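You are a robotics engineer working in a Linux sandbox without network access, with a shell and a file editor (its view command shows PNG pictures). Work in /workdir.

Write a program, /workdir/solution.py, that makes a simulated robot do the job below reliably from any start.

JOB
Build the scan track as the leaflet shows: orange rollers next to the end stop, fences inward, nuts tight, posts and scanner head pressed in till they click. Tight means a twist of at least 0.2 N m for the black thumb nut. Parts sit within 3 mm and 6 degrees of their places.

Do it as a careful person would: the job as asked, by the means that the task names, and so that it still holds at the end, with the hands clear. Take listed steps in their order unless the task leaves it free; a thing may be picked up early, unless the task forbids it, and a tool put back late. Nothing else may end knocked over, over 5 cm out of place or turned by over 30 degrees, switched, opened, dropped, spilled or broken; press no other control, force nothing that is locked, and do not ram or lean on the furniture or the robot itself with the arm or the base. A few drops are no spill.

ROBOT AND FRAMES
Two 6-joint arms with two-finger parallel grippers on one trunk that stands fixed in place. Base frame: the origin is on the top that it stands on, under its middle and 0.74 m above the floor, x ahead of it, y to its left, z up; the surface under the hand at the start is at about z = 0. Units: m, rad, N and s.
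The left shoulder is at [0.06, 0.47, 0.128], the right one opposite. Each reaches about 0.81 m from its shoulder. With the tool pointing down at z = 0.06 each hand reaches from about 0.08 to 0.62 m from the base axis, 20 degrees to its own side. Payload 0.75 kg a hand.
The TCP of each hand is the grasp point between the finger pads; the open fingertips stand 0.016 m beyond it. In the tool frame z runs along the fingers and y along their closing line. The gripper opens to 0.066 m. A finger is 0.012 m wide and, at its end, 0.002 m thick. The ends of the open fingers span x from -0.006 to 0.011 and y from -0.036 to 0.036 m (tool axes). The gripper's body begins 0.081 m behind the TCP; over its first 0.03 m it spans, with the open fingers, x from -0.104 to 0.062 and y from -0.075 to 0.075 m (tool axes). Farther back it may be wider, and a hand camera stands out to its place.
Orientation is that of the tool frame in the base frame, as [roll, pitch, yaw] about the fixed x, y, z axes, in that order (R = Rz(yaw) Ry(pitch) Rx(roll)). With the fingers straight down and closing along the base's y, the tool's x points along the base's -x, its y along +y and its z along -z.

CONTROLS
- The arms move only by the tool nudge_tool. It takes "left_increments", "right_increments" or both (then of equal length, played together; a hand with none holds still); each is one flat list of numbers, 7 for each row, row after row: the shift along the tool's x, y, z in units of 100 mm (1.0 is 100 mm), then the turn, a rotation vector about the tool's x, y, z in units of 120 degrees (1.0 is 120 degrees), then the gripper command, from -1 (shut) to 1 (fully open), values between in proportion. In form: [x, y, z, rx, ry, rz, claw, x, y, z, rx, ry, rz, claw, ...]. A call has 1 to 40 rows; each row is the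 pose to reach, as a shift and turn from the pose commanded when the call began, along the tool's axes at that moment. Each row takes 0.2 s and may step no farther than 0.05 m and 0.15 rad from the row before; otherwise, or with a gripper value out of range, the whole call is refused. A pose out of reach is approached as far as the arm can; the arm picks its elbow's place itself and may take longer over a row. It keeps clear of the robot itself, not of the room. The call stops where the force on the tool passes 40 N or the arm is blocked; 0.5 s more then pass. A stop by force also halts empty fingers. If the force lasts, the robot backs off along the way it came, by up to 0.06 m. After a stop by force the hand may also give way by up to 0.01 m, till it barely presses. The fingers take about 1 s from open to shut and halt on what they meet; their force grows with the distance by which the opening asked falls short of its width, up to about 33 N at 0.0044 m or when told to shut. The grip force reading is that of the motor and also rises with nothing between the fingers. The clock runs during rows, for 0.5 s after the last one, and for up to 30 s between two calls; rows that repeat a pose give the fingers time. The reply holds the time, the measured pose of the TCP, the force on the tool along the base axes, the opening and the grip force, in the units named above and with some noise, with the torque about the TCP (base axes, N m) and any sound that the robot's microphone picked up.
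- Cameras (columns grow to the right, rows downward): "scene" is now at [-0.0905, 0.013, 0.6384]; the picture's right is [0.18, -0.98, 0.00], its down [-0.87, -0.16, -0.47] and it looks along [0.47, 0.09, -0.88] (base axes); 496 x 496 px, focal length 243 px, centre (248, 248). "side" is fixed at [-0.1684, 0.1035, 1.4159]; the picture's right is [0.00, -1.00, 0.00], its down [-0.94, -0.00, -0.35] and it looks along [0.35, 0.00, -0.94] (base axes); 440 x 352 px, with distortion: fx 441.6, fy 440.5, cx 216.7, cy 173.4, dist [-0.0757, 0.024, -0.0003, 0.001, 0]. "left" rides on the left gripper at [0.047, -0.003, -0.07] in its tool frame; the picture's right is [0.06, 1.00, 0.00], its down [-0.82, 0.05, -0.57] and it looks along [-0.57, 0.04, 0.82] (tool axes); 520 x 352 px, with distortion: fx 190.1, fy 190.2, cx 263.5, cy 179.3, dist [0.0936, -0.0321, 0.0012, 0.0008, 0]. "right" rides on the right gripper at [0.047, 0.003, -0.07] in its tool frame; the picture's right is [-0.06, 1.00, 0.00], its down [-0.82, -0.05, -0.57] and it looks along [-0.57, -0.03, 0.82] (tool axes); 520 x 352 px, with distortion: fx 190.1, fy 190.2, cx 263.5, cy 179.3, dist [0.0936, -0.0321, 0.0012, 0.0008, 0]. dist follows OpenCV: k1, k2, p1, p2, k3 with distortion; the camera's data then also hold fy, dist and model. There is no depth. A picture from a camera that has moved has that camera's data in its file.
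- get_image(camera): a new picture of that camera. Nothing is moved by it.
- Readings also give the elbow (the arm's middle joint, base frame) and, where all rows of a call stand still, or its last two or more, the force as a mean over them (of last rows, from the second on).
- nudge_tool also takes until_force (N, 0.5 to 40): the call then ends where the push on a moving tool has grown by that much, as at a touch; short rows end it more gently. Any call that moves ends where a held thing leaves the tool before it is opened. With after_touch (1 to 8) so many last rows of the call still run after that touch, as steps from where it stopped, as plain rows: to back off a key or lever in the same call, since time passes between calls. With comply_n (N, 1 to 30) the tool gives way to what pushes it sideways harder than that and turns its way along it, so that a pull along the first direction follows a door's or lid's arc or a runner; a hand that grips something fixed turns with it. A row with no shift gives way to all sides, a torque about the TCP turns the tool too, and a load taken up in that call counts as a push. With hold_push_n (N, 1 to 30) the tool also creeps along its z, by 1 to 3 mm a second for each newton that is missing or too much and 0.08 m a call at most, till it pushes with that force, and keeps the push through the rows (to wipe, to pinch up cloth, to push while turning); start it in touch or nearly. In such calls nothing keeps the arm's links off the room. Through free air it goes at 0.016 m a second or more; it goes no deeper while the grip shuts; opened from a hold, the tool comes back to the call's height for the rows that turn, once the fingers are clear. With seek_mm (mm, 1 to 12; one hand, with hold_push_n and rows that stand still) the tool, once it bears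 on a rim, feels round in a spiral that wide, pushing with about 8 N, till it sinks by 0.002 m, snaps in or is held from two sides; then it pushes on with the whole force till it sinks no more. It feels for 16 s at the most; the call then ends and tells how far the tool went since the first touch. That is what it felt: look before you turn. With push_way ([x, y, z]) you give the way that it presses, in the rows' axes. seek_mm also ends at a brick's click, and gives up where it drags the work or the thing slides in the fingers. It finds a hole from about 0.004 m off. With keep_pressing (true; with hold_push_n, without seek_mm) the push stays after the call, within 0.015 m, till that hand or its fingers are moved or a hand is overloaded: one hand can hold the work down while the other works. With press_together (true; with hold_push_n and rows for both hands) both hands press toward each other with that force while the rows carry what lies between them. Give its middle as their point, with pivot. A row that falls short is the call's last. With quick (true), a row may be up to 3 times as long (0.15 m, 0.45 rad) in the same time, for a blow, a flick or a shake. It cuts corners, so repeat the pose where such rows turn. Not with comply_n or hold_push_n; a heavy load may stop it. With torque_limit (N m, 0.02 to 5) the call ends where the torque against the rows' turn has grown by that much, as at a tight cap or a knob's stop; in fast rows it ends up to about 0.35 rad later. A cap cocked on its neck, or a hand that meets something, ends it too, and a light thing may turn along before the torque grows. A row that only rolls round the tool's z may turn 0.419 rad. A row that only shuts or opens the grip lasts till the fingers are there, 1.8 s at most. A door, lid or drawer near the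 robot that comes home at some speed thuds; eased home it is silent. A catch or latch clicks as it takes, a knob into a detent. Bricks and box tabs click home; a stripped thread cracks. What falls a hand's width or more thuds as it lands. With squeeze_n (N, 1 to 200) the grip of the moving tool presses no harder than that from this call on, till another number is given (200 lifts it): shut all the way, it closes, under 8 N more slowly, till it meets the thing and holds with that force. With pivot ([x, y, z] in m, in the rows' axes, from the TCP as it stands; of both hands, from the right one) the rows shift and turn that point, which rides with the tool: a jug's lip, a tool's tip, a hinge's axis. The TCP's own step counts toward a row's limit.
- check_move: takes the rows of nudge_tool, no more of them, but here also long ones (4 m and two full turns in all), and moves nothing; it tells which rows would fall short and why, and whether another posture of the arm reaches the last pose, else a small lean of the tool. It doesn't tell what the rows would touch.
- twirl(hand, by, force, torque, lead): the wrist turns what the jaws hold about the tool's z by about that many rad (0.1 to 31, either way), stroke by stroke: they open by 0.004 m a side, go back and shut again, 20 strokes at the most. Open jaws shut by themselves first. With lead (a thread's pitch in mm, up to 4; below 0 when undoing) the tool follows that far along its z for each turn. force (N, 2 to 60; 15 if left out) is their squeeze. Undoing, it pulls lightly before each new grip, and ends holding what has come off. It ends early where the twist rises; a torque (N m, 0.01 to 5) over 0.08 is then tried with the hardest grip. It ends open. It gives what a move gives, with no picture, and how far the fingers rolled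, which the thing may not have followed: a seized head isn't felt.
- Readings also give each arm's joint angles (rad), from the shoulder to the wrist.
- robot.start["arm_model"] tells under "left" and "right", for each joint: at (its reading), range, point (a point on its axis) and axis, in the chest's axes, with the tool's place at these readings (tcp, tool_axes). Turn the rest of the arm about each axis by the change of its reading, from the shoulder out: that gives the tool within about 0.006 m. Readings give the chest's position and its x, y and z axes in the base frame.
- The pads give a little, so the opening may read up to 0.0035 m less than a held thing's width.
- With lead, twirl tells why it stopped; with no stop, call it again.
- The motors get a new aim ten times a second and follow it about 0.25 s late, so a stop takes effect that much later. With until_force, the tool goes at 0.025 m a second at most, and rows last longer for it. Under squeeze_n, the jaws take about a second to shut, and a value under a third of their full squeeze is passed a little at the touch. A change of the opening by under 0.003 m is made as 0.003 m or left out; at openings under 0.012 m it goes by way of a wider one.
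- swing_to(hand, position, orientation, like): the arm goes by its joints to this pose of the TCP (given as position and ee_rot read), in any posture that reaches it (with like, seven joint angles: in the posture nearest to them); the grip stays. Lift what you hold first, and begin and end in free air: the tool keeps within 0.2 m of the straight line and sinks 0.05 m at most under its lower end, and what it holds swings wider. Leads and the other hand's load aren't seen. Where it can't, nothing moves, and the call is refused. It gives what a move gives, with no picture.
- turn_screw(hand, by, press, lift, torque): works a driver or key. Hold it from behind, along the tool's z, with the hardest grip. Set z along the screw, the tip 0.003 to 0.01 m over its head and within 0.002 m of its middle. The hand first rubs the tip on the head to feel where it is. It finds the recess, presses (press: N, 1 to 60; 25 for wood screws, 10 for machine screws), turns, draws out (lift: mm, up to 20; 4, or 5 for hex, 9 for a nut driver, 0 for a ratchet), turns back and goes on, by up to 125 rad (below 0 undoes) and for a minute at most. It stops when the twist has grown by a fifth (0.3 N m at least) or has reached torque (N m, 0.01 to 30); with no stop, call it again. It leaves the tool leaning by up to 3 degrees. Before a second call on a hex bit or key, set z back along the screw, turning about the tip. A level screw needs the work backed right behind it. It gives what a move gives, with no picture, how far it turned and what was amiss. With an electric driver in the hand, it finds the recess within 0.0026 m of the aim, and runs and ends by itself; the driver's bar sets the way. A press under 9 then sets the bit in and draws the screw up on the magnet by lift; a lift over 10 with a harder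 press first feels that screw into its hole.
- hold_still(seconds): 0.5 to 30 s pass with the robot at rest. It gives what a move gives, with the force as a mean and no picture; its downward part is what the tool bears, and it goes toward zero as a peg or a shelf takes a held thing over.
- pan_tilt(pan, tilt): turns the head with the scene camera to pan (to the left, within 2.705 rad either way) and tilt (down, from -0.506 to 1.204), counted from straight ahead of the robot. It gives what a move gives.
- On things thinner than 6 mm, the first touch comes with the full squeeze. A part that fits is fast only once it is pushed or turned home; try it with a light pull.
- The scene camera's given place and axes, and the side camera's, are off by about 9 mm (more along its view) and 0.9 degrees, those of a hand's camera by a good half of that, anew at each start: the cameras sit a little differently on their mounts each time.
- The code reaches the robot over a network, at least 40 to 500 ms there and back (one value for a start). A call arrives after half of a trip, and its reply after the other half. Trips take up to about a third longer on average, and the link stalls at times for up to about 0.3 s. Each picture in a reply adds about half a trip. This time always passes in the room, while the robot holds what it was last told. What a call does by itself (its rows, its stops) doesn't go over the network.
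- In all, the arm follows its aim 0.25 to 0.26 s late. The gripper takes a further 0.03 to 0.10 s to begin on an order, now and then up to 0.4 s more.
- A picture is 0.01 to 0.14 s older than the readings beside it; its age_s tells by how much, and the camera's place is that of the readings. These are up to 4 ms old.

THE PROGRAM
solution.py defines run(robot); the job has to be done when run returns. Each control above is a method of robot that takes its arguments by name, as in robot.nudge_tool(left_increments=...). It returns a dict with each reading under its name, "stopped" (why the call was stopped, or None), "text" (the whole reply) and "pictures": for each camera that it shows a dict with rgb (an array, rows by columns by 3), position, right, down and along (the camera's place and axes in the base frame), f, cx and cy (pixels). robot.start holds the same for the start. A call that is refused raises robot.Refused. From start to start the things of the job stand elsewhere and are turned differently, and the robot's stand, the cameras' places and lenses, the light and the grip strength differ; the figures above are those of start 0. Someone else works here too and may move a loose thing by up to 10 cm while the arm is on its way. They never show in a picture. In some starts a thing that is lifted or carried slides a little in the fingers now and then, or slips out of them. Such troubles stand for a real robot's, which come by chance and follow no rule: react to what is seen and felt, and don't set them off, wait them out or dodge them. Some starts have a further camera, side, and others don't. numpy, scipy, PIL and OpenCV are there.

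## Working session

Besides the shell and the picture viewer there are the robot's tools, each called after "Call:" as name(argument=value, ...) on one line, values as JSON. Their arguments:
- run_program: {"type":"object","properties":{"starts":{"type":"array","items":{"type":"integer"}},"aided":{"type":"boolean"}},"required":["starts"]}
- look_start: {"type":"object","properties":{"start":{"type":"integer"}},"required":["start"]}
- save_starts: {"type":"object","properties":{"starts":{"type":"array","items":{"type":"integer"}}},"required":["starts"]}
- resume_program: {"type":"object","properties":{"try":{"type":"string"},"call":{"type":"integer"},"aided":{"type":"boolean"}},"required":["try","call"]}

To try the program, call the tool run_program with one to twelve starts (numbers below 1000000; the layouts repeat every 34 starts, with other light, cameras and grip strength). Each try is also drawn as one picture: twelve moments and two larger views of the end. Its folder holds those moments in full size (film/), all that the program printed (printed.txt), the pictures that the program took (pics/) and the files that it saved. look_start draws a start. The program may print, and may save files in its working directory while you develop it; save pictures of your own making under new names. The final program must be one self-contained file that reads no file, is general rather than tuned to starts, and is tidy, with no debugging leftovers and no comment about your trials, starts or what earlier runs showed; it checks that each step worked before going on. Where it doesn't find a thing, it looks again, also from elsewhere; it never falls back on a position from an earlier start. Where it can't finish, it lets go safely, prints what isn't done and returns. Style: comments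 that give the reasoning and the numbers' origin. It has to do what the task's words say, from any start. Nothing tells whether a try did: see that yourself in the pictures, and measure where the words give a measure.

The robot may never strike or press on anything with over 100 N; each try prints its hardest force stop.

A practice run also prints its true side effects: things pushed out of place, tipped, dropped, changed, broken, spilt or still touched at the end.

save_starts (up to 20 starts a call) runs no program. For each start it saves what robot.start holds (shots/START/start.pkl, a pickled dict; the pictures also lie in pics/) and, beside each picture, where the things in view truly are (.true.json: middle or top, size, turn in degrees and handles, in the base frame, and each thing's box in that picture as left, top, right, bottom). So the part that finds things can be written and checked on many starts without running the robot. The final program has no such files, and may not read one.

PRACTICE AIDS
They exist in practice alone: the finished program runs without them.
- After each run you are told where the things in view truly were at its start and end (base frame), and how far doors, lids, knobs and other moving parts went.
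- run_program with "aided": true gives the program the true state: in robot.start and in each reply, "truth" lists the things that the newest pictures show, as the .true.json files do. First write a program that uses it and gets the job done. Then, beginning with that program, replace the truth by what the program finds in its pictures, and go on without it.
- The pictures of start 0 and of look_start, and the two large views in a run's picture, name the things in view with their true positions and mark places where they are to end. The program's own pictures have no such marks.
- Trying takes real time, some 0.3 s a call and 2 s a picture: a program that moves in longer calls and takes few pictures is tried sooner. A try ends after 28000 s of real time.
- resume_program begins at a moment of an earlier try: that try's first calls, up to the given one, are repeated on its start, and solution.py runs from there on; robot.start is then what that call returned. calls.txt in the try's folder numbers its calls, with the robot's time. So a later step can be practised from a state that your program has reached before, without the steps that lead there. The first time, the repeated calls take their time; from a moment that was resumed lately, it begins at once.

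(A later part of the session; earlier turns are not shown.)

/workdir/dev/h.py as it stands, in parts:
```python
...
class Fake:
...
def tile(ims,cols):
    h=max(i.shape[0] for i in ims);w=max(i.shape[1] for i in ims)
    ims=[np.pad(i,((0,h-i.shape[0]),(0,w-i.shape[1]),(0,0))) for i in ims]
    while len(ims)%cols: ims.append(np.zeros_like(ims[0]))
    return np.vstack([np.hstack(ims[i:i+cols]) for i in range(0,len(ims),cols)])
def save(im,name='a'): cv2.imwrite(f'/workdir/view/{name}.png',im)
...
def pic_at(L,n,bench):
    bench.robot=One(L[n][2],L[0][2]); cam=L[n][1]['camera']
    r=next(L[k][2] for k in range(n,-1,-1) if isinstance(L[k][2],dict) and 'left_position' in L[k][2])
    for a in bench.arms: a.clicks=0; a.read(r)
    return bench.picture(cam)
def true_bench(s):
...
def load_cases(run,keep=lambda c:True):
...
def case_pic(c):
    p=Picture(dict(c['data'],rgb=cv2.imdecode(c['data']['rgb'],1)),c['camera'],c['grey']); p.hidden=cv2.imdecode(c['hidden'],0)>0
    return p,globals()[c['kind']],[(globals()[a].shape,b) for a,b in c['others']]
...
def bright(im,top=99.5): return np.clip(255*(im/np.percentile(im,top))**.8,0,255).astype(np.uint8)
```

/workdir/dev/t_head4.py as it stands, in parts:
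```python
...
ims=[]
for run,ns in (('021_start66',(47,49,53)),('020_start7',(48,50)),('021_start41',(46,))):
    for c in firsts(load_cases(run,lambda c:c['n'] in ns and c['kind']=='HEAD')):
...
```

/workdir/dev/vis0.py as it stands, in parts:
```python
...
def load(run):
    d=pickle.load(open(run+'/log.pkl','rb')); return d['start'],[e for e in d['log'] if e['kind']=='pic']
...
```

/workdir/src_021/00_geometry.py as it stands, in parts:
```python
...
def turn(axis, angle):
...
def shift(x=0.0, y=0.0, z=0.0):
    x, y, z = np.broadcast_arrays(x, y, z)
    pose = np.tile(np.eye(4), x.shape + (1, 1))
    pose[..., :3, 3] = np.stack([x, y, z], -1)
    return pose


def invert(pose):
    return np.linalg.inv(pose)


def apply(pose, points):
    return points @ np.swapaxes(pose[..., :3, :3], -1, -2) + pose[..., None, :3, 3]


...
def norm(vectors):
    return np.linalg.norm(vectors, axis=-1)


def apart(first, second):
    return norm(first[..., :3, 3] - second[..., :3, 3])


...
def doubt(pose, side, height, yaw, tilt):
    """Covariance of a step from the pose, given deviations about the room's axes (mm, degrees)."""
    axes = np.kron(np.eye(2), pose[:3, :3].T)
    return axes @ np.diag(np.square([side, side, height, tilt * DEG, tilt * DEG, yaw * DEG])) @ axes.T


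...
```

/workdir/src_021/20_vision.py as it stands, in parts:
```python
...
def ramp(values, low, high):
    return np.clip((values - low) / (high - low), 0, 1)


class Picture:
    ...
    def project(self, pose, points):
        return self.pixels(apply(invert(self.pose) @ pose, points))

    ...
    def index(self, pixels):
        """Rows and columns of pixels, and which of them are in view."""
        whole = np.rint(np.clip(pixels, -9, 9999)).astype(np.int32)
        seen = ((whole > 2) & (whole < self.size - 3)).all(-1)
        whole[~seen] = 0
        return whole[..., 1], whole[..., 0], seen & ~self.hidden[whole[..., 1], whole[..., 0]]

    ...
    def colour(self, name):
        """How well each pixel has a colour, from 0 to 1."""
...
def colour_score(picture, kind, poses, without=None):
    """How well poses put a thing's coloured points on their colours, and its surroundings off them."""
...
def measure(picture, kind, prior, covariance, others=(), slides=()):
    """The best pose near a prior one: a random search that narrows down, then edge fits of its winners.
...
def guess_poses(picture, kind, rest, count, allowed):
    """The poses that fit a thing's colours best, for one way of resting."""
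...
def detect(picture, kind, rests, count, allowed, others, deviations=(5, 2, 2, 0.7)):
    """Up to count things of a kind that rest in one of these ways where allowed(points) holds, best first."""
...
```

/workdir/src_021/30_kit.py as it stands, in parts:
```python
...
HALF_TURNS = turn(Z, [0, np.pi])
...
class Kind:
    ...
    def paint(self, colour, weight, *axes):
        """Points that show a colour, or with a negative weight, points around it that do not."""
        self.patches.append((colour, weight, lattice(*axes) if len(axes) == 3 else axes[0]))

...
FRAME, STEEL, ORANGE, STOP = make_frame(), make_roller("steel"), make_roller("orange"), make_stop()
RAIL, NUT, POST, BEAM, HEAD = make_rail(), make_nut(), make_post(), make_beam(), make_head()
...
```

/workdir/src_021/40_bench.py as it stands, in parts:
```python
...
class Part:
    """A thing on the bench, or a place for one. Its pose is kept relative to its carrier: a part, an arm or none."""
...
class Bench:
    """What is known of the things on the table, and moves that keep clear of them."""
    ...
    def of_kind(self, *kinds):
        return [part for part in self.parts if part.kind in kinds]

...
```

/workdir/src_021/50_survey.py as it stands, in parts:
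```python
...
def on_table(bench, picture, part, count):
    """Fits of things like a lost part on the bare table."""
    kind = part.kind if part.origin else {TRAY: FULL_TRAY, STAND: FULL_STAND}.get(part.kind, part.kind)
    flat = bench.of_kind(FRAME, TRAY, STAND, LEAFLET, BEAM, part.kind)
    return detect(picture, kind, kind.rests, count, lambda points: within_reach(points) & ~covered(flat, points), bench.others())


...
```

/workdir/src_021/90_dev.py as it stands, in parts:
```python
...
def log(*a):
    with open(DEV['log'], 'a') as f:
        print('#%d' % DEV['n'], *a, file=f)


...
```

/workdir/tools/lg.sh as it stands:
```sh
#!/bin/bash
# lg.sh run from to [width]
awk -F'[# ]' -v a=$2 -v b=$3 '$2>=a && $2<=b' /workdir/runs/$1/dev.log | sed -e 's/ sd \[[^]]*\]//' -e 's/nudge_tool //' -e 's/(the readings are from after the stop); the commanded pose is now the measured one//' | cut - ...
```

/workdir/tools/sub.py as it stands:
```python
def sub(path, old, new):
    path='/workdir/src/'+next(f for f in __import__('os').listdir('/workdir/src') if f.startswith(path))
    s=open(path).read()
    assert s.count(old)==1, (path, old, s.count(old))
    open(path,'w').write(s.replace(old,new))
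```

```bash
cd /workdir && tools/lg.sh 021_start41 868 990 150 | grep -v "fit frame" | awk '{k=$1" "$2" "$3; if(k==last && $2=="fit") next; last=k; print}' | head -150
```

```text
#868   fit beam (334.3 24.5 146.2|yaw -2.6 tilt 0.2) moved [-0.3 0.9 -0.7|0.0 -0.4 -0.0] score 0.53 [0.58 0.53 0.55] col 0.59
#868   misfit 1.0 0.1
#868 RESULT beam [-0.3 0.9 -0.7|0.0 -0.4 -0.0]
#868 CHECKPOINT scanner head real 2307 s
#868 PLAN scanner head right cost 15.1 final True (547.4 -338.8 26.5|yaw -175.7 tilt 155.2) (329.7 21.0 185.5|yaw -153.0 tilt 110.2)
#870   fit scanner head (526.5 -336.3 21.2|yaw -1.6 tilt 89.8) moved [-0.1 0.6 -0.9|0.5 -0.2 -0.0] score 0.50 [0.5  0.62 0.48] col 0.57
#872   fit scanner head (526.1 -336.4 20.7|yaw -1.4 tilt 89.6) moved [0.4 -0.1 -0.5|-0.1 -0.2 0.0] score 0.47 [0.47 0.61 0.52] col 0.51
#873   pick 24 [0.07 0.69 2.62] [ 5.6  1.2 -0.4]
#874   pick 10 [ 0.59 -0.84 -1.29] [ 8.1  0.7 -1.7]
#875   pick 0 [ 0.07 -0.32 -0.25] [ 7.7 -0.3 -0.4]
#876   closed 40.3 31.9 [0.7 -0.1 -0.4|0.1 -0.0 -0.1] [ 4.52  0.36 -0.4 ]
#877   lifted 40.3 [ 0.9  0.1 -3.5]
#880   fit beam (335.2 25.5 147.6|yaw -2.4 tilt 0.1) moved [0.5 1.9 0.7|-0.1 -0.2 0.2] score 0.49 [0.49 0.5  0.47] col 0.02
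#880   fit scanner head (335.7 21.3 209.4|yaw 27.1 tilt 4.3) moved [-1.6 0.7 1.0|1.3 -3.3 0.3] score 0.40 [0.4  0.58 0.49] col 0.26
#881   down 25.0 [-0.89 -1.73 22.48] [-1.9 -4.  -1.2]
#882   down 20.0 [ 0.78 -0.07 20.46] [-1.5 -4.3 -0.1]
#883   down 16.0 [ 1.28  0.04 17.56] [-0.4  0.   0.7]
#884   down 12.0 [ 1.17 -0.76 14.04] [-0.5  0.3  1.6]
#885   down 8.0 [ 0.11  0.68 12.46] [-0.1 -0.4  3.5]
#886   down 4.0 [-0.    0.47 12.16] [-3.2 -2.4  6.2]
#888   fit beam (336.3 26.1 147.5|yaw -2.8 tilt 0.3) moved [1.1 0.7 -0.1|-0.0 -0.2 -0.4] score 0.43 [0.43 0.55 0.49] col 0.10
#888   fit scanner head (334.7 24.6 194.6|yaw 27.6 tilt 0.8) moved [-0.1 -0.1 0.1|0.5 -0.2 0.1] score 0.42 [0.42 0.57 0.46] col 0.32
#889   down 25.0 [-0.28 -1.11 23.53] [-0.7 -4.1 -0.5]
#891   down 20.0 [ 0.84 -0.11 20.49] [-0.4  0.4  1. ]
#892   down 16.0 [ 0.34  0.07 16.65] [ 0.6 -0.3  1.2]
#893   down 12.0 [ 0.68  0.69 14.21] [-0.2  0.3  2.1]
#894   down 8.0 [ 0.9   1.07 14.13] [0.3 0.6 3.9]
#895   down 4.0 [ 1.34  1.74 13.66] [-0.7 -0.4  5.2]
#897   fit beam (336.4 25.8 147.7|yaw -2.9 tilt 0.4) moved [0.1 -0.3 0.2|0.0 -0.1 -0.1] score 0.42 [0.42 0.5  0.46] col -0.01
#897   fit scanner head (337.2 27.8 195.0|yaw 27.5 tilt 1.4) moved [0.0 -0.0 0.0|0.0 -0.0 0.0] score 0.42 [0.42 0.57 0.44] col 0.29
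#898   down 25.0 [ 0.41 -0.32 23.63] [-1.3 -4.9 -1.4]
#899   down 20.0 [ 0.41 -0.02 19.91] [ 0.  -1.1  0.6]
#900   down 16.0 [ 0.97  0.47 16.99] [0.  1.  0.6]
#901   down 12.0 [-0.81  0.36 12.39] [-0.3 -2.8  2.1]
#902   down 8.0 [-0.3   0.35 12.34] [-2.3 -1.7  3.5]
#903   down 4.0 [-0.2   0.35 12.19] [-2.8 -1.   7. ]
#905   fit beam (337.2 25.5 147.7|yaw -2.9 tilt 0.4) moved [0.9 -0.3 -0.0|-0.0 0.0 0.0] score 0.41 [0.41 0.52 0.46] col -0.01
#905   fit scanner head (335.6 27.5 196.1|yaw 27.1 tilt 1.4) moved [0.0 -0.0 0.0|0.2 -0.2 0.0] score 0.43 [0.43 0.54 0.41] col 0.30
#906   down 25.0 [-0.89  0.09 26.39] [ 0.9  4.1 -1.1]
#907   down 20.0 [ 0.25  0.37 21.56] [0.  0.7 1.2]
#908   down 16.0 [ 0.01 -0.11 15.64] [-0.2  0.7  1.3]
#909   down 12.0 [ 0.46 -0.1  13.54] [-0.9  1.1  1.9]
#910   down 8.0 [-0.72  0.94 12.65] [-2.3 -0.6  4.9]
#911   down 4.0 [-1.07  1.31 11.98] [-2.3 -1.3  6.8]
#912   down 0.0 [-1.38  1.39 11.63] [-6.  -6.   9.9]
#914   fit beam (337.5 25.6 147.5|yaw -3.0 tilt 0.4) moved [0.2 0.2 -0.2|0.0 -0.0 -0.1] score 0.43 [0.43 0.54 0.47] col 0.08
#914   fit scanner head (335.1 25.4 195.4|yaw 27.4 tilt 1.4) moved [-0.1 0.0 -0.0|0.0 0.2 0.0] score 0.43 [0.43 0.57 0.41] col 0.31
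#915   down 25.0 [-1.93 -0.09 24.51] [-1.3 -2.7 -0.8]
#917   down 20.0 [ 0.39  0.14 20.09] [-1.6 -2.9 -0.4]
#918   down 16.0 [-0.07 -0.39 15.45] [0.  0.6 0.8]
#919   down 12.0 [ 0.13  0.12 13.91] [0.3 0.2 2.3]
#920   down 8.0 [ 1.06  0.6  13.85] [-0.1 -0.5  4.7]
#921   down 4.0 [ 1.58  1.04 13.65] [-1.5  0.   7.2]
#923   fit beam (336.9 26.1 147.6|yaw -2.9 tilt 0.3) moved [-0.6 0.4 0.0|-0.0 0.1 0.1] score 0.43 [0.43 0.49 0.47] col 0.01
#923   fit scanner head (339.5 28.8 195.1|yaw 27.1 tilt 1.5) moved [0.1 0.0 0.1|-0.1 -0.1 -0.0] score 0.44 [0.44 0.56 0.41] col 0.31
#924   down 25.0 [ 0.09 -0.72 25.92] [ 1.2  3.9 -0.4]
#925   down 20.0 [ 0.08  0.1  19.4 ] [-0.4  0.7  1. ]
#926   down 16.0 [ 0.11  0.79 15.49] [-0.6  0.5  1.3]
#927   down 12.0 [ 0.31  0.6  12.78] [0.  0.4 0.9]
#928   down 8.0 [ 0.19  0.45 11.8 ] [-1.4 -2.2  2.7]
#929   down 4.0 [ 0.24  0.41 11.75] [-5.5 -6.7  6.8]
#930   down 0.0 [ 0.32  0.45 11.65] [-5.9 -8.8  9.3]
#932   fit beam (337.2 25.7 147.5|yaw -2.9 tilt 0.4) moved [0.3 -0.4 -0.1|0.0 -0.1 -0.1] score 0.43 [0.43 0.51 0.46] col 0.07
#932   fit scanner head (336.2 26.5 193.6|yaw 27.1 tilt 0.8) moved [-0.3 -0.0 -0.0|0.3 0.3 0.0] score 0.41 [0.41 0.54 0.39] col 0.31
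#933   down 25.0 [-0.24 -0.35 23.71] [-1.3 -0.3  0.8]
#935   down 20.0 [-0.03 -0.82 19.71] [ 1.3  3.6 -0.5]
#936   down 16.0 [ 0.44 -0.11 16.32] [1.  0.2 0.3]
#937   down 12.0 [-0.09  0.24 13.93] [-0.1 -1.4  3.1]
#938   down 8.0 [-0.07  0.71 13.82] [-2.5 -4.6  5.5]
#939   down 4.0 [-0.01  0.74 13.76] [-6.3 -5.4  9.9]
#941   fit beam (337.0 25.7 147.6|yaw -3.0 tilt 0.6) moved [-0.2 0.0 0.1|-0.0 -0.1 -0.1] score 0.43 [0.43 0.51 0.47] col 0.09
#941   fit scanner head (338.7 26.2 193.1|yaw 27.0 tilt 1.8) moved [0.2 0.1 0.1|-0.8 -0.2 -0.1] score 0.43 [0.43 0.56 0.42] col 0.30
#942   down 25.0 [-0.36  0.28 24.09] [ 0.4 -3.5 -1.1]
#943   down 20.0 [-0.31 -0.09 19.96] [-0.8  0.6  1.2]
#944   down 16.0 [ 0.03  0.73 15.41] [ 0.2 -0.5  0.1]
#945   down 12.0 [-0.16  1.84 13.71] [ 0.3 -0.5  5.2]
#946   down 8.0 [ 0.02  1.91 13.61] [-0.9  0.1  4.6]
#947   down 4.0 [ 0.63  2.2  13.91] [-1.1 -0.5  6. ]
#949   fit beam (337.2 25.5 147.7|yaw -3.0 tilt 0.5) moved [0.3 -0.1 0.1|-0.1 0.1 0.0] score 0.41 [0.41 0.48 0.45] col 0.07
#949   fit scanner head (337.1 30.6 194.4|yaw 27.0 tilt 1.1) moved [-0.1 -0.0 -0.0|0.1 -0.1 0.0] score 0.42 [0.42 0.57 0.38] col 0.31
#950   down 25.0 [ 0.36  1.14 25.96] [ 0.3  4.9 -1.9]
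#952   down 20.0 [-0.29  0.05 19.87] [ 1.9  4.4 -1.4]
#953   down 16.0 [ 0.26 -0.74 15.09] [ 0.2 -1.1  0.4]
#954   down 12.0 [ 0.7  -0.27 13.07] [-0.8  1.1  2.1]
#955   down 8.0 [ 0.22  0.38 11.99] [-2.5  1.2  3.3]
#956   down 4.0 [-0.76  1.37  9.63] [-0.3 -0.3  3.3]
#957   down 0.0 [-0.95  1.14  8.58] [-3.  -0.5  4.8]
#958   fit beam (337.5 25.6 147.5|yaw -2.6 tilt 0.2) moved [0.2 0.0 -0.2|0.0 0.4 0.3] score 0.37 [0.37 0.58 0.47] col 0.20
#958   fit scanner head (337.9 26.4 175.8|yaw 27.0 tilt 2.1) moved [2.7 -0.0 1.1|-1.0 -0.4 -0.2] score 0.41 [0.41 0.42 0.58] col 0.29
#958   misfit 0.8 9.7
#963   fit beam (338.7 25.9 147.6|yaw -2.8 tilt 0.2) moved [1.2 0.4 0.1|0.2 -0.1 -0.1] score 0.33 [0.33 0.53 0.46] col 0.23
#963   fit scanner head (339.3 26.9 175.0|yaw -2.8 tilt 0.3) moved [0.6 1.1 4.4|-0.2 -0.1 -0.0] score 0.31 [0.31 0.36 0.35] col 0.37
#963   misfit 1.2 8.9
#963 RESULT scanner head [0.6 1.0 8.9|-0.2 -0.1 -0.0]
#963 PLAN scanner head left cost 1.2 final False (340.7 23.9 226.5|yaw 117.2 tilt 164.7) None
#966   fit beam (334.6 24.5 147.4|yaw -2.4 tilt 0.3) moved [-4.6 -1.1 -0.2|0.1 -0.1 0.4] score 0.36 [0.36 0.42 0.51] col 0.46
#966   fit scanner head (337.4 26.3 172.8|yaw -2.4 tilt 0.4) moved [2.2 0.9 -2.0|-0.3 0.3 -0.0] score 0.43 [0.49 0.43 0.57] col 0.88
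#968   fit beam (335.9 24.0 146.1|yaw -2.3 tilt 0.5) moved [1.2 -0.7 -1.4|0.2 -0.1 0.1] score 0.41 [0.41 0.54 0.56] col 0.43
#968   fit scanner head (337.8 26.1 171.8|yaw -2.3 tilt 0.2) moved [2.0 2.3 1.7|-0.4 0.2 -0.0] score 0.35 [0.45 0.35 0.53] col 0.77
#969   pick 24 [-1.38 -0.37  0.71] [-0.4  0.5  1.1]
#970   pick 10 [-0.46 -0.46 -0.56] [ 0.2 -0.5  1. ]
#971   pick 0 [ 0.79 -0.09  0.15] [ 0.9 -1.9  5.3]
#972   press [-0.27  1.1  -0.16] [ 2.8 -4.8  3.2] 25.9
#973   press [-0.67  1.79 -0.58] [ 1.69 -2.78  3.85] 25.5
#974   press [-1.25  2.89 -1.11] [-2.05  3.    3.66] 25.5
#975   press [-0.66  1.99 -2.35] [-3.46  4.14  6.69] 25.5
#976   press [ 0.21  0.28 -3.15] [-2.16  2.42 11.33] 25.5
#977   press [ 0.41 -0.02 -3.56] [-1.34  0.   15.4 ] 25.5
#978   press [ 0.61 -0.12 -3.85] [ 0.09 -1.45 20.24] 25.5
#979   press [ 0.21  0.17 -4.46] [ 0.18 -2.09 23.8 ] 25.5
#980 TEXT heard: snap
#980   press [-0.49  0.85 -7.32] [-2.39  1.6  22.66] 25.5
#985 END real 2672 s
```

```bash
cd /workdir && ls runs/021_start67; f(){ tools/lg.sh $1 $2 $3 150 | grep -v "fit frame" | awk '{k=$1" "$2" "$3; if(k==last && $2=="fit") next; last=k; print}'; }; f 021_start67 719 800 | head -90; echo; f 021_start61 299 350 | head -60
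```

```text
calls.txt
cases.pkl
ck
dbg
dev.log
film
film.png
log.pkl
pics
printed.txt
solution.py
#719 CHECKPOINT nut real 1914 s
#719 PLAN nut right cost 4.3 final True (268.6 -155.6 19.9|yaw -24.9 tilt 180.0) (242.0 -4.8 71.0|yaw 4.3 tilt 179.9)
#723   fit nut (269.4 -156.8 -1.3|yaw 155.1 tilt 0.0) moved [-1.2 0.8 -1.2|-0.0 -0.0 0.0] score 0.44 [0.44 0.52 0.49] col 1.00
#725   fit nut (269.0 -156.8 -1.2|yaw 155.1 tilt 0.1) moved [0.4 0.1 0.0|-0.0 0.0 -0.0] score 0.48 [0.48 0.55 0.55] col 1.00
#727   pick 24 [-0.88 -0.52 -0.44] [-1.7 -1.7 -0.3]
#728   pick 10 [-0.44  0.81  0.33] [0.5 0.6 1. ]
#729   pick 0 [ 1.28 -0.53  0.73] [-0.6 -0.2  1. ]
#730   closed 23.8 31.2 [2.2 0.9 0.1|-0.2 0.2 0.3] [-0.57 -0.51  1.99]
#731   lifted 23.8 [ 0.5 -0.2 -2.2]
#733   fit nut (239.7 -2.7 85.4|yaw -175.8 tilt 0.8) moved [4.3 -0.3 1.4|-0.1 0.5 -0.0] score 0.54 [0.56 0.54 0.62] col 0.77
#734   down 17.5 [-1.52 -0.03 13.62] [-0.6  0.1  0.3]
#735   down 12.5 [ 0.21  0.48 11.35] [0.4 1.4 0.7]
#736   down 8.5 [ 0.6  -0.39  8.53] [-0.4  0.3  1.2]
#737   down 4.5 [ 1.5  -0.24  7.11] [0.5 0.4 9.5]
#739   first turn 4.81 [1.5 1.2 4.6] 0.04
#740   pull 3 3.6 [-0.4 -0.8 -2. ]
#744   fit nut (245.5 -3.6 79.4|yaw -176.0 tilt 2.1) moved [0.9 -0.1 0.5|-0.2 -2.1 -0.0] score 0.47 [0.52 0.47 0.6 ] col 0.70
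#745   down 17.5 [-0.87 -0.67 14.86] [ 2.8  5.  -0.1]
#747   down 12.5 [ 0.1   0.32 10.84] [ 2.6  5.4 -0.9]
#748   down 8.5 [-0.52  2.16 10.23] [0.8 2.  0.1]
#749   down 4.5 [-1.09  1.88  7.72] [ 0.3 -0.1  6.7]
#750   down 0.5 [-0.61  2.36  7.39] [ 0.6  0.3 11.5]
#752   fit nut (244.9 -4.1 71.5|yaw -175.6 tilt 2.7) moved [0.4 -0.0 0.2|0.1 -2.6 -0.0] score 0.55 [0.57 0.55 0.63] col 0.82
#753   down 17.5 [ 0.81 -0.8  15.67] [2.4 4.9 0.9]
#754   down 12.5 [-0.67 -0.46 13.14] [-0.6 -1.6  0.5]
#755   down 8.5 [ 0.48  0.54 10.52] [-1.1  0.5  1.7]
#756   down 4.5 [1.14 0.89 7.51] [-0.4  0.1  5.8]
#757   down 0.5 [2.03 1.63 6.91] [-0.6  0.   9.7]
#759   fit nut (245.1 -3.9 71.0|yaw -175.6 tilt 4.2) moved [0.6 0.1 0.3|0.1 -3.9 -0.0] score 0.48 [0.58 0.48 0.62] col 0.77
#760   down 17.5 [-0.02  0.54 17.86] [ 2.7  5.  -0.1]
#763   down 12.5 [ 1.76 -0.64 11.28] [ 0.1 -0.7  1.3]
#764   down 8.5 [ 2.2  -0.22  9.38] [0.5 0.  1.7]
#765   down 4.5 [ 1.85 -0.36  7.37] [0.7 0.6 8.8]
#766   down 0.5 [2.45 0.36 6.44] [ 0.5 -0.2 11.7]
#768   fit nut (245.3 -6.6 71.6|yaw -176.0 tilt 3.2) moved [0.5 0.0 0.4|-0.0 -3.3 -0.0] score 0.45 [0.52 0.45 0.6 ] col 0.81
#769   down 17.5 [-1.17  0.15 16.61] [ 2.7  4.3 -0.2]
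#771   down 12.5 [-0.31  0.77 12.49] [-1.5 -4.1 -0.6]
#772   down 8.5 [0.45 1.03 9.08] [-0.9  0.1  1.6]
#773   down 4.5 [0.7  0.74 6.78] [ 0.  -0.2  7.3]
#774   down 0.5 [1.   1.07 6.58] [ 0.1 -0.1 11.2]
#776   first turn 4.66 [ 0.1 -0.2 -0.5] 0.07
#777   pull 3 2.1 [ 0.7  0.6 -1.6]
#778   pull 6 5.4 [-0.1  1.1 -1.7]
#782   fit nut (256.8 -5.4 83.8|yaw -176.2 tilt 0.5) moved [-0.2 0.1 1.0|0.2 -1.0 -0.0] score 0.46 [0.54 0.46 0.57] col 0.76
#783   down 17.5 [-0.89  0.85 18.07] [ 1.7  4.9 -0.6]
#785   down 12.5 [ 0.28  0.16 11.79] [-1.4 -4.2 -0.2]
#786   down 8.5 [0.89 0.54 8.67] [-0.7 -1.3  1.2]
#787   down 4.5 [0.96 0.93 7.17] [-0.4 -2.3  7.6]
#788   down 0.5 [0.96 1.   7.17] [-1.6 -3.2 12.9]
#790   first turn 4.64 [-2.1 -0.2 -2.5] 0.09
#791   pull 3 0.1 [  0.7   3.1 -10.4]
#795 RESULT nut [0.0 -0.0 8.4|-0.0 0.0 -0.0]
#795 PLAN nut left cost 4.8 final False (242.6 -6.1 79.7|yaw -130.9 tilt 179.9) None
#798   fit nut (242.3 -4.9 57.6|yaw -85.8 tilt 0.1) moved [-0.2 -0.2 -1.6|0.0 0.0 0.0] score 0.52 [0.58 0.52 0.48] col 0.97

#299   fit rail (530.1 -129.4 -1.0|yaw -91.4 tilt 1.1) moved [0.6 1.0 1.1|-0.0 0.1 0.1] score 0.44 [0.44 0.61 0.61] col 0.81
#299 PLAN rail right cost 5.7 final True (539.4 -94.5 24.6|yaw 88.6 tilt 166.1) (424.3 -64.2 71.0|yaw -89.5 tilt 180.0)
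#301   fit rail (529.8 -130.4 -1.3|yaw -91.5 tilt 0.6) moved [1.0 -0.3 -0.2|0.6 -0.1 -0.1] score 0.45 [0.45 0.6  0.58] col 0.93
#303   fit rail (529.8 -130.3 -1.1|yaw -91.5 tilt 0.3) moved [-0.0 -0.1 0.2|0.2 0.1 0.0] score 0.46 [0.46 0.59 0.58] col 0.93
#305   pick 24 [-0.52 -0.46 -0.74] [-3.5 -3.6  0.1]
#306   pick 10 [-0.27  0.6   1.07] [-2.6 -3.   1.5]
#307   pick 0 [0.82 1.14 2.55] [-0.8 -1.1  0.8]
#308   closed 5.4 33.2 [2.5 1.9 -3.0|-0.5 1.0 0.1] [-0.27  0.05  3.14]
#309   lifted 5.4 [-0.6  0.1 -3.9]
#312   fit rail (434.5 -28.5 72.3|yaw 90.2 tilt 0.9) moved [1.9 0.6 3.5|0.3 -0.3 -0.0] score 0.46 [0.46 0.58 0.75] col 0.78
#313   down 24.0 [-0.29 -0.22 15.16] [ 5.9  5.3 -1.4]
#316   down 19.0 [-0.74 -1.4  19.08] [-4.4 -4.6 -3.9]
#317   down 15.0 [ 1.16 -1.08 16.37] [-2.3 -2.5 -0.9]
#318   down 11.0 [ 0.52  1.01 14.5 ] [ 1.6  3.  -2.6]
#319   down 7.0 [ 0.68  1.4  14.68] [3.1 4.9 0.8]
#320   down 3.0 [ 1.31  2.5  15.13] [ 0.8  1.8 10.9]
#322   fit rail (435.2 -25.6 71.3|yaw 90.8 tilt 0.3) moved [0.4 0.3 -0.6|0.4 0.8 0.3] score 0.54 [0.54 0.62 0.71] col 0.79
#323   down 24.0 [ 2.45  1.82 24.46] [ 6.2  6.1 -1.2]
#326   down 19.0 [-0.88  0.18 17.72] [ 4.5  5.4 -0.7]
#327   down 15.0 [ 0.56  0.79 15.75] [ 4.3  5.2 -2.2]
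#328   down 11.0 [ 0.48  0.6  14.05] [-0.6 -1.8  3.3]
#329   down 7.0 [0.72 0.32 9.14] [1.1 0.1 2.4]
#330   down 3.0 [0.69 0.01 7.42] [-1.7 -1.7  5.8]
#331   down -1.0 [0.69 0.01 7.42] [ 0.8 -1.1 11.3]
#332   fit rail (434.5 -28.3 53.5|yaw 90.0 tilt 2.9) moved [0.3 -0.4 1.5|-0.3 -2.5 -0.3] score 0.54 [0.54 0.61 0.74] col 0.78
#332   misfit 2.9 14.5
#334   fit rail (433.6 -28.3 72.1|yaw 90.1 tilt 2.4) moved [0.0 0.3 1.0|0.8 0.3 -0.1] score 0.46 [0.46 0.66 0.64] col 0.80
#335   down 24.0 [-1.2   0.54 26.08] [-4.2 -6.  -2.9]
#336   down 19.0 [ 0.83  0.26 19.96] [ 0.6  0.4 -0.7]
#337   down 15.0 [ 0.8  -0.1  14.76] [1.8 0.1 0.7]
#338   down 11.0 [ 0.62 -0.06 14.68] [-1.3 -1.8  4.9]
#339   down 7.0 [ 0.67 -0.17 14.57] [-0.2  0.3 12.1]
#341   fit rail (434.4 -27.8 73.5|yaw 90.5 tilt 1.2) moved [-0.2 -0.5 -1.1|-0.8 0.1 -0.0] score 0.51 [0.51 0.63 0.74] col 0.78
#342   down 24.0 [-1.29 -0.94 22.36] [-3.9 -4.  -2.5]
#345   down 19.0 [ 0.23 -1.43 17.13] [-3.1 -3.8 -2. ]
#346   down 15.0 [-0.48  0.35 13.07] [ 4.8  6.7 -1.5]
#347   down 11.0 [-0.67 -0.03 10.26] [ 5.8  6.1 -1.6]
#348   down 7.0 [-0.49  0.1   5.99] [ 0.3 -0.1  0. ]
#349   down 3.0 [-0.27  0.89  2.36] [0.8 0.4 0. ]
#350   down -1.0 [-0.61  0.63  0.4 ] [-4.1 -5.1 -1.1]
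```

```bash
cd /workdir && cat > dev/t_end.py <<'EOF'
from h import *
def head_of(run,upto):
    f=open(f'/workdir/runs/{run}/log.pkl','rb'); L=[pickle.load(f) for _ in range(upto)]
    for name,kw,r in L[1:]:
        if isinstance(r,dict):
            for p in (r.get('pictures') or {}).values(): p['rgb']=cv2.imdecode(p['rgb'],1)
    return L
if __name__=='__main__':
  for run in sys.argv[1:]:
    run=os.path.basename(run); s=int(run.split('start')[1]); L=head_of(run,16)
    tb=true_bench(s%34); T=tb.of_kind(FRAME)[0].pose
    b=Bench(Fake(L[0][2])); ns=[n for n in range(1,16) if L[n][0]=='get_image']
    p=pic_at(L,ns[0],b); out='%s'%run
    pose=next(guess_poses(p,FRAME,FRAME.rests[0],1,within_reach))
    if pose[:3,X]@T[:3,X]<0: pose=pose@turn(Z,np.pi)
    for depth in (0,12):
        r=[]
        for h in HALF_TURNS:
            q=pose@h; cov=doubt(q,5,2,2,0.7+depth/24); ray=(invert(q)@p.pose)[:3,3]; ray/=norm(ray); cov[:3,:3]+=depth**2*np.outer(ray,ray)
            f=measure(p,FRAME,q,cov); r.append(f)
        out+=' | %.2f %.2f err %4.1f col %.2f'%(r[0].support.mean(),r[1].support.mean(),norm((r[0].pose-T)[:2,3]),colour_score(p,FRAME,r[0].pose))
    out+=' || '
    q0=shift(*r[0].pose[:2,3],5)@turn(Z,np.arctan2(*r[0].pose[1::-1,0]))
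    for n in ns[1:4]:
        p=pic_at(L,n,b)
        out+=' %.2f/%.2f'%tuple(measure(p,FRAME,q0@h,doubt(q0,20,12,3,2.5)).support.mean() for h in HALF_TURNS)
    print(out,flush=True)
EOF
python3 dev/t_end.py runs/021_* runs/018_* runs/017_*
```

```text
021_start34 | 0.45 0.30 err 25.3 col 0.97 | 0.56 0.38 err 25.6 col 0.98 ||  0.60/0.47 0.60/0.52 0.57/0.23
021_start36 | 0.51 0.34 err 21.9 col 0.95 | 0.62 0.42 err 14.1 col 0.95 ||  0.48/0.37 0.50/0.30 0.52/0.35
021_start41 | 0.55 0.38 err  4.4 col 0.96 | 0.55 0.38 err  3.7 col 0.96 ||  0.57/0.31 0.57/0.54 0.54/0.32
021_start46 | 0.62 0.41 err  6.9 col 0.95 | 0.63 0.43 err  7.5 col 0.95 ||  0.61/0.33 0.58/0.51 0.55/0.41
021_start58 | 0.19 0.20 err 35.2 col 1.00 | 0.23 0.23 err 20.1 col 0.99 ||  0.56/0.35 0.53/0.27 0.55/0.47
021_start6 | 0.52 0.34 err 19.1 col 0.82 | 0.55 0.36 err 16.7 col 0.80 ||  0.58/0.47 0.56/0.47 0.54/0.48
021_start61 | 0.55 0.36 err 20.7 col 0.93 | 0.56 0.38 err 23.0 col 0.93 ||  0.56/0.49 0.56/0.39 0.53/0.36
021_start66 | 0.56 0.38 err 12.1 col 0.93 | 0.56 0.37 err 12.1 col 0.93 ||  0.55/0.33 0.59/0.37 0.55/0.27
021_start67 | 0.59 0.38 err  1.9 col 0.96 | 0.59 0.39 err  2.9 col 0.96 ||  0.61/0.29 0.56/0.30 0.55/0.34
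021_start69 | 0.61 0.42 err  3.2 col 0.86 | 0.61 0.42 err  3.9 col 0.86 ||  0.57/0.32 0.57/0.30 0.51/0.32
021_start84 | 0.58 0.38 err  6.0 col 0.98 | 0.59 0.39 err  7.0 col 0.98 ||  0.46/0.41 0.47/0.41 0.44/0.39
021_start99 | 0.56 0.36 err  7.0 col 0.85 | 0.56 0.37 err  6.5 col 0.85 ||  0.54/0.48 0.52/0.33 0.53/0.49
018_start12 | 0.57 0.38 err 33.0 col 0.97 | 0.58 0.38 err 32.9 col 0.97 ||  0.53/0.40 0.52/0.45 0.45/0.29
018_start14 | 0.58 0.39 err 13.5 col 0.96 | 0.59 0.39 err 13.3 col 0.96 ||  0.47/0.38 0.47/0.38 0.48/0.30
018_start24 | 0.57 0.37 err 19.0 col 0.91 | 0.58 0.37 err 19.1 col 0.90 ||  0.60/0.45 0.54/0.42 0.56/0.43
018_start27 | 0.57 0.27 err  2.8 col 0.94 | 0.57 0.28 err  2.4 col 0.94 ||  0.57/0.24 0.52/0.33 0.56/0.43
018_start30 | 0.57 0.35 err 13.3 col 0.84 | 0.57 0.35 err 13.1 col 0.85 ||  0.51/0.43 0.54/0.37 0.50/0.22
018_start32 | 0.53 0.20 err  8.2 col 0.95 | 0.56 0.23 err  6.5 col 0.95 ||  0.57/0.45 0.51/0.43 0.49/0.30
018_start33 | 0.50 0.38 err  7.6 col 0.96 | 0.59 0.40 err 14.9 col 0.96 ||  0.50/0.42 0.45/0.30 0.44/0.27
018_start35 | 0.63 0.41 err 10.8 col 0.95 | 0.63 0.42 err 11.1 col 0.95 ||  0.50/0.29 0.52/0.34 0.47/0.24
018_start4 | 0.53 0.40 err 14.3 col 0.93 | 0.60 0.40 err 20.3 col 0.94 ||  0.51/0.32 0.54/0.31 0.54/0.42
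018_start65 | 0.44 0.32 err 24.1 col 0.90 | 0.59 0.39 err 16.1 col 0.96 ||  0.45/0.38 0.45/0.37 0.46/0.32
018_start7 | 0.46 0.33 err  9.0 col 0.92 | 0.57 0.35 err 14.7 col 0.93 ||  0.59/0.49 0.56/0.44 0.58/0.35
018_start87 | 0.56 0.34 err  6.8 col 0.93 | 0.57 0.34 err  7.0 col 0.93 ||  0.59/0.29 0.58/0.38 0.56/0.29
017_start1 | 0.36 0.32 err 13.0 col 0.95 | 0.63 0.36 err  3.8 col 0.93 ||  0.58/0.27 0.59/0.28 0.58/0.36
017_start10 | 0.58 0.39 err  2.8 col 0.88 | 0.58 0.40 err  3.3 col 0.89 ||  0.60/0.48 0.58/0.39 0.54/0.42
017_start26 | 0.58 0.38 err  5.3 col 0.96 | 0.60 0.41 err  2.2 col 0.96 ||  0.59/0.32 0.50/0.44 0.50/0.30
017_start3 | 0.51 0.32 err  5.5 col 0.93 | 0.53 0.33 err  5.4 col 0.93 ||  0.59/0.45 0.55/0.30 0.49/0.40
017_start31 | 0.52 0.35 err 10.5 col 0.95 | 0.53 0.37 err  8.8 col 0.95 ||  0.58/0.48 0.56/0.34 0.53/0.48
017_start50 | 0.58 0.38 err  2.3 col 0.90 | 0.59 0.39 err  1.9 col 0.90 ||  0.59/0.44 0.55/0.30 0.54/0.34
017_start53 | 0.53 0.30 err  8.0 col 0.91 | 0.54 0.31 err  8.0 col 0.91 ||  0.55/0.24 0.56/0.34 0.50/0.42
017_start9 | 0.56 0.37 err  9.3 col 0.94 | 0.56 0.37 err  9.3 col 0.94 ||  0.48/0.29 0.54/0.30 0.46/0.28
```

```bash
cd /workdir && cat > dev/t_end2.py <<'EOF'
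from h import *
from t_end import head_of
for run in sys.argv[1:]:
    run=os.path.basename(run); s=int(run.split('start')[1]); L=head_of(run,10)
    tb=true_bench(s%34); T=tb.of_kind(FRAME)[0].pose
    b=Bench(Fake(L[0][2])); ns=[n for n in range(1,10) if L[n][0]=='get_image']
    p=pic_at(L,ns[0],b); out='%s'%run
    for dev in ((10,12,2.5,1.2),(12,10,2,1)):
        f=detect(p,FRAME,FRAME.rests,1,within_reach,[],dev)
        out+=' | '+(' '.join('%.2f err %4.1f z %5.1f %s'%(x.score,norm((x.pose-T)[:2,3]),x.pose[2,3],'ok' if x.pose[:3,X]@T[:3,X]>0 else 'WRONG') for x in f) or 'none')
    print(out,flush=True)
EOF
python3 dev/t_end2.py runs/021_* runs/018_*
```

```text
021_start34 | 0.55 err 25.7 z -12.8 ok | 0.55 err 25.6 z -12.7 ok
021_start36 | 0.58 err 14.3 z  21.5 ok | 0.58 err 14.1 z  21.6 ok
021_start41 | 0.53 err  3.8 z   6.3 ok | 0.53 err  3.7 z   6.5 ok
021_start46 | 0.60 err  7.5 z  11.4 ok | 0.60 err  7.6 z  11.5 ok
021_start58 | 0.47 err  1.9 z  24.8 ok | 0.47 err  1.9 z  25.1 ok
021_start6 | 0.43 err 16.8 z  10.9 ok | 0.44 err 16.6 z  11.0 ok
021_start61 | 0.52 err 23.0 z  11.2 ok | 0.52 err 22.8 z  11.0 ok
021_start66 | 0.52 err 12.1 z   4.5 ok | 0.52 err 12.1 z   4.5 ok
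021_start67 | 0.57 err  2.9 z   1.9 ok | 0.57 err  2.9 z   1.9 ok
021_start69 | 0.52 err  3.9 z   1.8 ok | 0.52 err  3.9 z   1.9 ok
021_start84 | 0.57 err  7.1 z   0.0 ok | 0.57 err  6.9 z   0.2 ok
021_start99 | 0.48 err  6.5 z   2.5 ok | 0.48 err  6.4 z   2.4 ok
018_start12 | 0.56 err 32.9 z   0.8 ok | 0.56 err 32.9 z   0.8 ok
018_start14 | 0.56 err 13.3 z   5.2 ok | 0.56 err 13.2 z   5.3 ok
018_start24 | 0.52 err 19.1 z  -1.0 ok | 0.52 err 19.1 z  -0.9 ok
018_start27 | 0.54 err  2.4 z   5.4 ok | 0.54 err  2.3 z   5.6 ok
018_start30 | 0.49 err 13.1 z   3.7 ok | 0.49 err 13.0 z   3.7 ok
018_start32 | 0.53 err  6.6 z  13.2 ok | 0.53 err  6.5 z  13.3 ok
018_start33 | 0.57 err 15.0 z -12.7 ok | 0.57 err 14.8 z -12.4 ok
018_start35 | 0.59 err 11.1 z   5.9 ok | 0.59 err 11.1 z   5.9 ok
018_start4 | 0.56 err 20.4 z -11.9 ok | 0.56 err 20.3 z -11.7 ok
018_start65 | 0.57 err 16.2 z  26.5 ok | 0.56 err 16.1 z  26.5 ok
018_start7 | 0.53 err 14.5 z  21.9 ok | 0.53 err 14.6 z  22.0 ok
018_start87 | 0.53 err  7.0 z   5.7 ok | 0.53 err  7.0 z   5.7 ok
```

```bash
cd /workdir && PYTHONPATH=tools:$PYTHONPATH python3 - <<'EOF'
from sub import sub
sub('20', '''            else:
                # Light varies over the table, so brightness is taken against the neighbourhood's.
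                around = cv2.medianBlur(np.clip(128 + 60 * light, 0, 255).astype(np.uint8), 41)
                light = light - np.maximum((around - 128.0) / 60, -0.35)
                rough = cv2.blur(norm(np.stack(np.gradient(cv2.GaussianBlur(light, (0, 0), 0.8)), -1)), (3, 3))
                match = plain * {"black": ramp(light, -0.45, -0.8), "white": ramp(light, -0.05, 0.2),
                                 "steel": ramp(rough, 0.015, 0.05) * ramp(light, -1.2, -0.8),
''', '''            elif name == "cream":
                # It is only 0.1 to 0.2 more yellow than the table, whose own tint varies with the light by half of that.
                tint, grey = cv2.blur(red / 2 - blue, (3, 3)), (saturation < 0.25) & (light > -0.9) & ~self.hidden
                tint -= local_median(np.where(grey, tint, np.median(np.r_[tint[grey], 0])), 0.3, 81)
                match = ramp(tint, 0.03, 0.08) * ramp(saturation, 0.38, 0.28) * ramp(light, -1.0, -0.7)
            else:
                # Light varies over the table, so brightness is taken against the neighbourhood's.
                light = light - np.maximum(local_median(light, 2, 41), -0.35)
                rough = cv2.blur(norm(np.stack(np.gradient(cv2.GaussianBlur(light, (0, 0), 0.8)), -1)), (3, 3))
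                match = plain * {"black": ramp(light, -0.45, -0.8), "steel": ramp(rough, 0.015, 0.05) * ramp(light, -1.2, -0.8),
''')
sub('20', '''class Picture:''', '''def local_median(values, bound, size):
    levels = np.rint(255 * ramp(values, -bound, bound)).astype(np.uint8)
    return (cv2.medianBlur(levels, size) / 127.5 - 1) * bound


class Picture:''')
sub('30', 'kind.paint("white", 0.6', 'kind.paint("cream", 0.6')
sub('30', 'kind.paint("white", -0.3', 'kind.paint("cream", -0.3')
EOF
cat > dev/t_head5.py <<'EOF'
from h import *
# detection of a head that is off its stand, in every hand picture that shows it from 200..450 mm
HEADS={'021_start66':shift(531,-383,21)@turn(Y,np.pi/2),'021_start41':shift(526,-336,21)@turn(Y,np.pi/2),'021_start36':shift(553.7,-351.5,14),'021_start67':shift(513.4,-231,14),
'020_start7':shift(527,-336,21)@turn(Y,np.pi/2),'020_start2':shift(552,-350,14),'018_start7':shift(527,-336,21)@turn(Y,np.pi/2),'018_start32':shift(531,-383,21)@turn(Y,np.pi/2),'018_start33':shift(513.4,-231,14)}
ims=[]
for run in sys.argv[1:] or HEADS:
    T=HEADS[run]; mid=apply(T,np.array([[0,0,14.]]))[0]
    def ok(c):
        l=apply(invert(c['camera']),mid[None])[0]
        return 20<c['n']<860 and c['camera'][2,3]<500 and 170<norm(l)<430 and abs(l[0]/l[2])<1.1 and abs(l[1]/l[2])<.75 and l[2]>0
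    C=load_cases(run,ok); C=list({c['n']:c for c in C}.values()); C=C[::1+len(C)//9]
    for c in C:
        p,k,o=case_pic(c)
        px=p.project(T,HEAD.patches[0][2])
        if p.index(px)[2].mean()<.9: continue
        parts=[Part(globals()[a],b) for a,b in c['others']+[(c['kind'],c['pose'])] if a!='HEAD']
        b=Bench.__new__(Bench); b.parts=parts; lost=Part(HEAD,T); lost.origin=lost
        fs=on_table(b,p,lost,2)
        print(run,c['n'],'d %.0f'%norm(p.pose[:3,3]-mid),' | '.join('%s %.2f sup %s col %.2f tilt %.0f'%('HIT' if apart(f.pose,T)<12 else 'false(%.0f)'%apart(f.pose,T),f.score,f.support,colour_score(p,HEAD,f.pose),np.degrees(np.arccos(f.pose[2,2]))) for f in fs),flush=True)
        u,v=np.clip(px.mean(0).astype(int),50,p.size-50)
        ims+=[cv2.resize(i[v-50:v+50,u-50:u+50],None,fx=1.5,fy=1.5) for i in (bright(p.rgb[...,::-1].astype(float)),cv2.cvtColor((255*p.colour('cream')).astype(np.uint8),cv2.COLOR_GRAY2BGR))]
        cv2.putText(ims[-1],run[-7:]+' %d'%c['n'],(2,12),0,.4,(0,255,255),1)
save(tile(ims,12))
EOF
time python3 dev/t_head5.py
```

```text
021_start66 47 d 321 HIT 0.36 sup [0.44 0.46 0.45] col 0.81 tilt 90
021_start66 53 d 309 false(12) 0.36 sup [0.35 0.56 0.38] col 0.84 tilt 90
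021_start41 46 d 337 HIT 0.34 sup [0.39 0.51 0.34] col 0.81 tilt 90 | false(39) 0.22 sup [0.25 0.28 0.25] col 0.84 tilt 90
021_start41 236 d 205 false(30) 0.25 sup [0.35 0.31 0.28] col 0.81 tilt 90
021_start41 736 d 240 HIT 0.41 sup [0.45 0.49 0.42] col 0.91 tilt 90
021_start36 46 d 288 HIT 0.53 sup [0.64 0.65 0.55] col 0.87 tilt 0 | false(232) 0.16 sup [0.2  0.25 0.22] col 0.69 tilt 90
021_start36 265 d 378 false(167) 0.19 sup [0.35 0.27 0.38] col 0.56 tilt 180
021_start36 652 d 217 HIT 0.30 sup [0.4  0.5  0.47] col 0.66 tilt 1 | false(69) 0.16 sup [0.53 0.4  0.22] col 0.42 tilt 180
021_start67 46 d 280 HIT 0.53 sup [0.64 0.61 0.5 ] col 0.91 tilt 0 | false(338) 0.15 sup [0.34 0.33 0.35] col 0.45 tilt 180
021_start67 241 d 271 HIT 0.50 sup [0.62 0.66 0.55] col 0.83 tilt 0
020_start7 46 d 311 HIT 0.37 sup [0.49 0.45 0.48] col 0.79 tilt 90 | false(39) 0.23 sup [0.27 0.35 0.28] col 0.76 tilt 90
020_start7 48 d 286 HIT 0.37 sup [0.47 0.42 0.45] col 0.83 tilt 90
020_start7 50 d 272 false(132) 0.16 sup [0.3  0.45 0.28] col 0.46 tilt 0 | false(31) 0.16 sup [0.25 0.21 0.16] col 0.76 tilt 90
020_start2 39 d 401 HIT 0.49 sup [0.51 0.57 0.52] col 0.93 tilt 0 | false(49) 0.17 sup [0.17 0.2  0.18] col 0.94 tilt 90
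020_start2 46 d 296 HIT 0.45 sup [0.56 0.54 0.46] col 0.87 tilt 0
020_start2 48 d 302 HIT 0.47 sup [0.51 0.57 0.5 ] col 0.89 tilt 0
018_start7 795 d 235 HIT 0.17 sup [0.36 0.28 0.35] col 0.51 tilt 90 | false(268) 0.16 sup [0.3  0.24 0.39] col 0.53 tilt 0
018_start32 197 d 405 false(156) 0.20 sup [0.28 0.34 0.4 ] col 0.59 tilt 90
018_start32 279 d 371 HIT 0.20 sup [0.43 0.36 0.43] col 0.49 tilt 90
018_start32 650 d 414 false(71) 0.22 sup [0.23 0.28 0.14] col 0.99 tilt 0 | false(18) 0.21 sup [0.43 0.33 0.36] col 0.56 tilt 90
018_start33 224 d 175 HIT 0.25 sup [0.57 0.63 0.62] col 0.41 tilt 0
018_start33 329 d 339 HIT 0.40 sup [0.53 0.42 0.44] col 0.86 tilt 0 | false(162) 0.29 sup [0.38 0.3  0.54] col 0.71 tilt 180
018_start33 435 d 317 HIT 0.35 sup [0.44 0.42 0.4 ] col 0.84 tilt 0 | false(158) 0.29 sup [0.42 0.16 0.54] col 0.78 tilt 180
018_start33 744 d 260 HIT 0.42 sup [0.61 0.54 0.6 ] col 0.71 tilt 0
018_start33 846 d 185 HIT 0.39 sup [0.52 0.5  0.55] col 0.74 tilt 0
real	1m19.499s
user	1m18.315s
sys	0m0.914s
```

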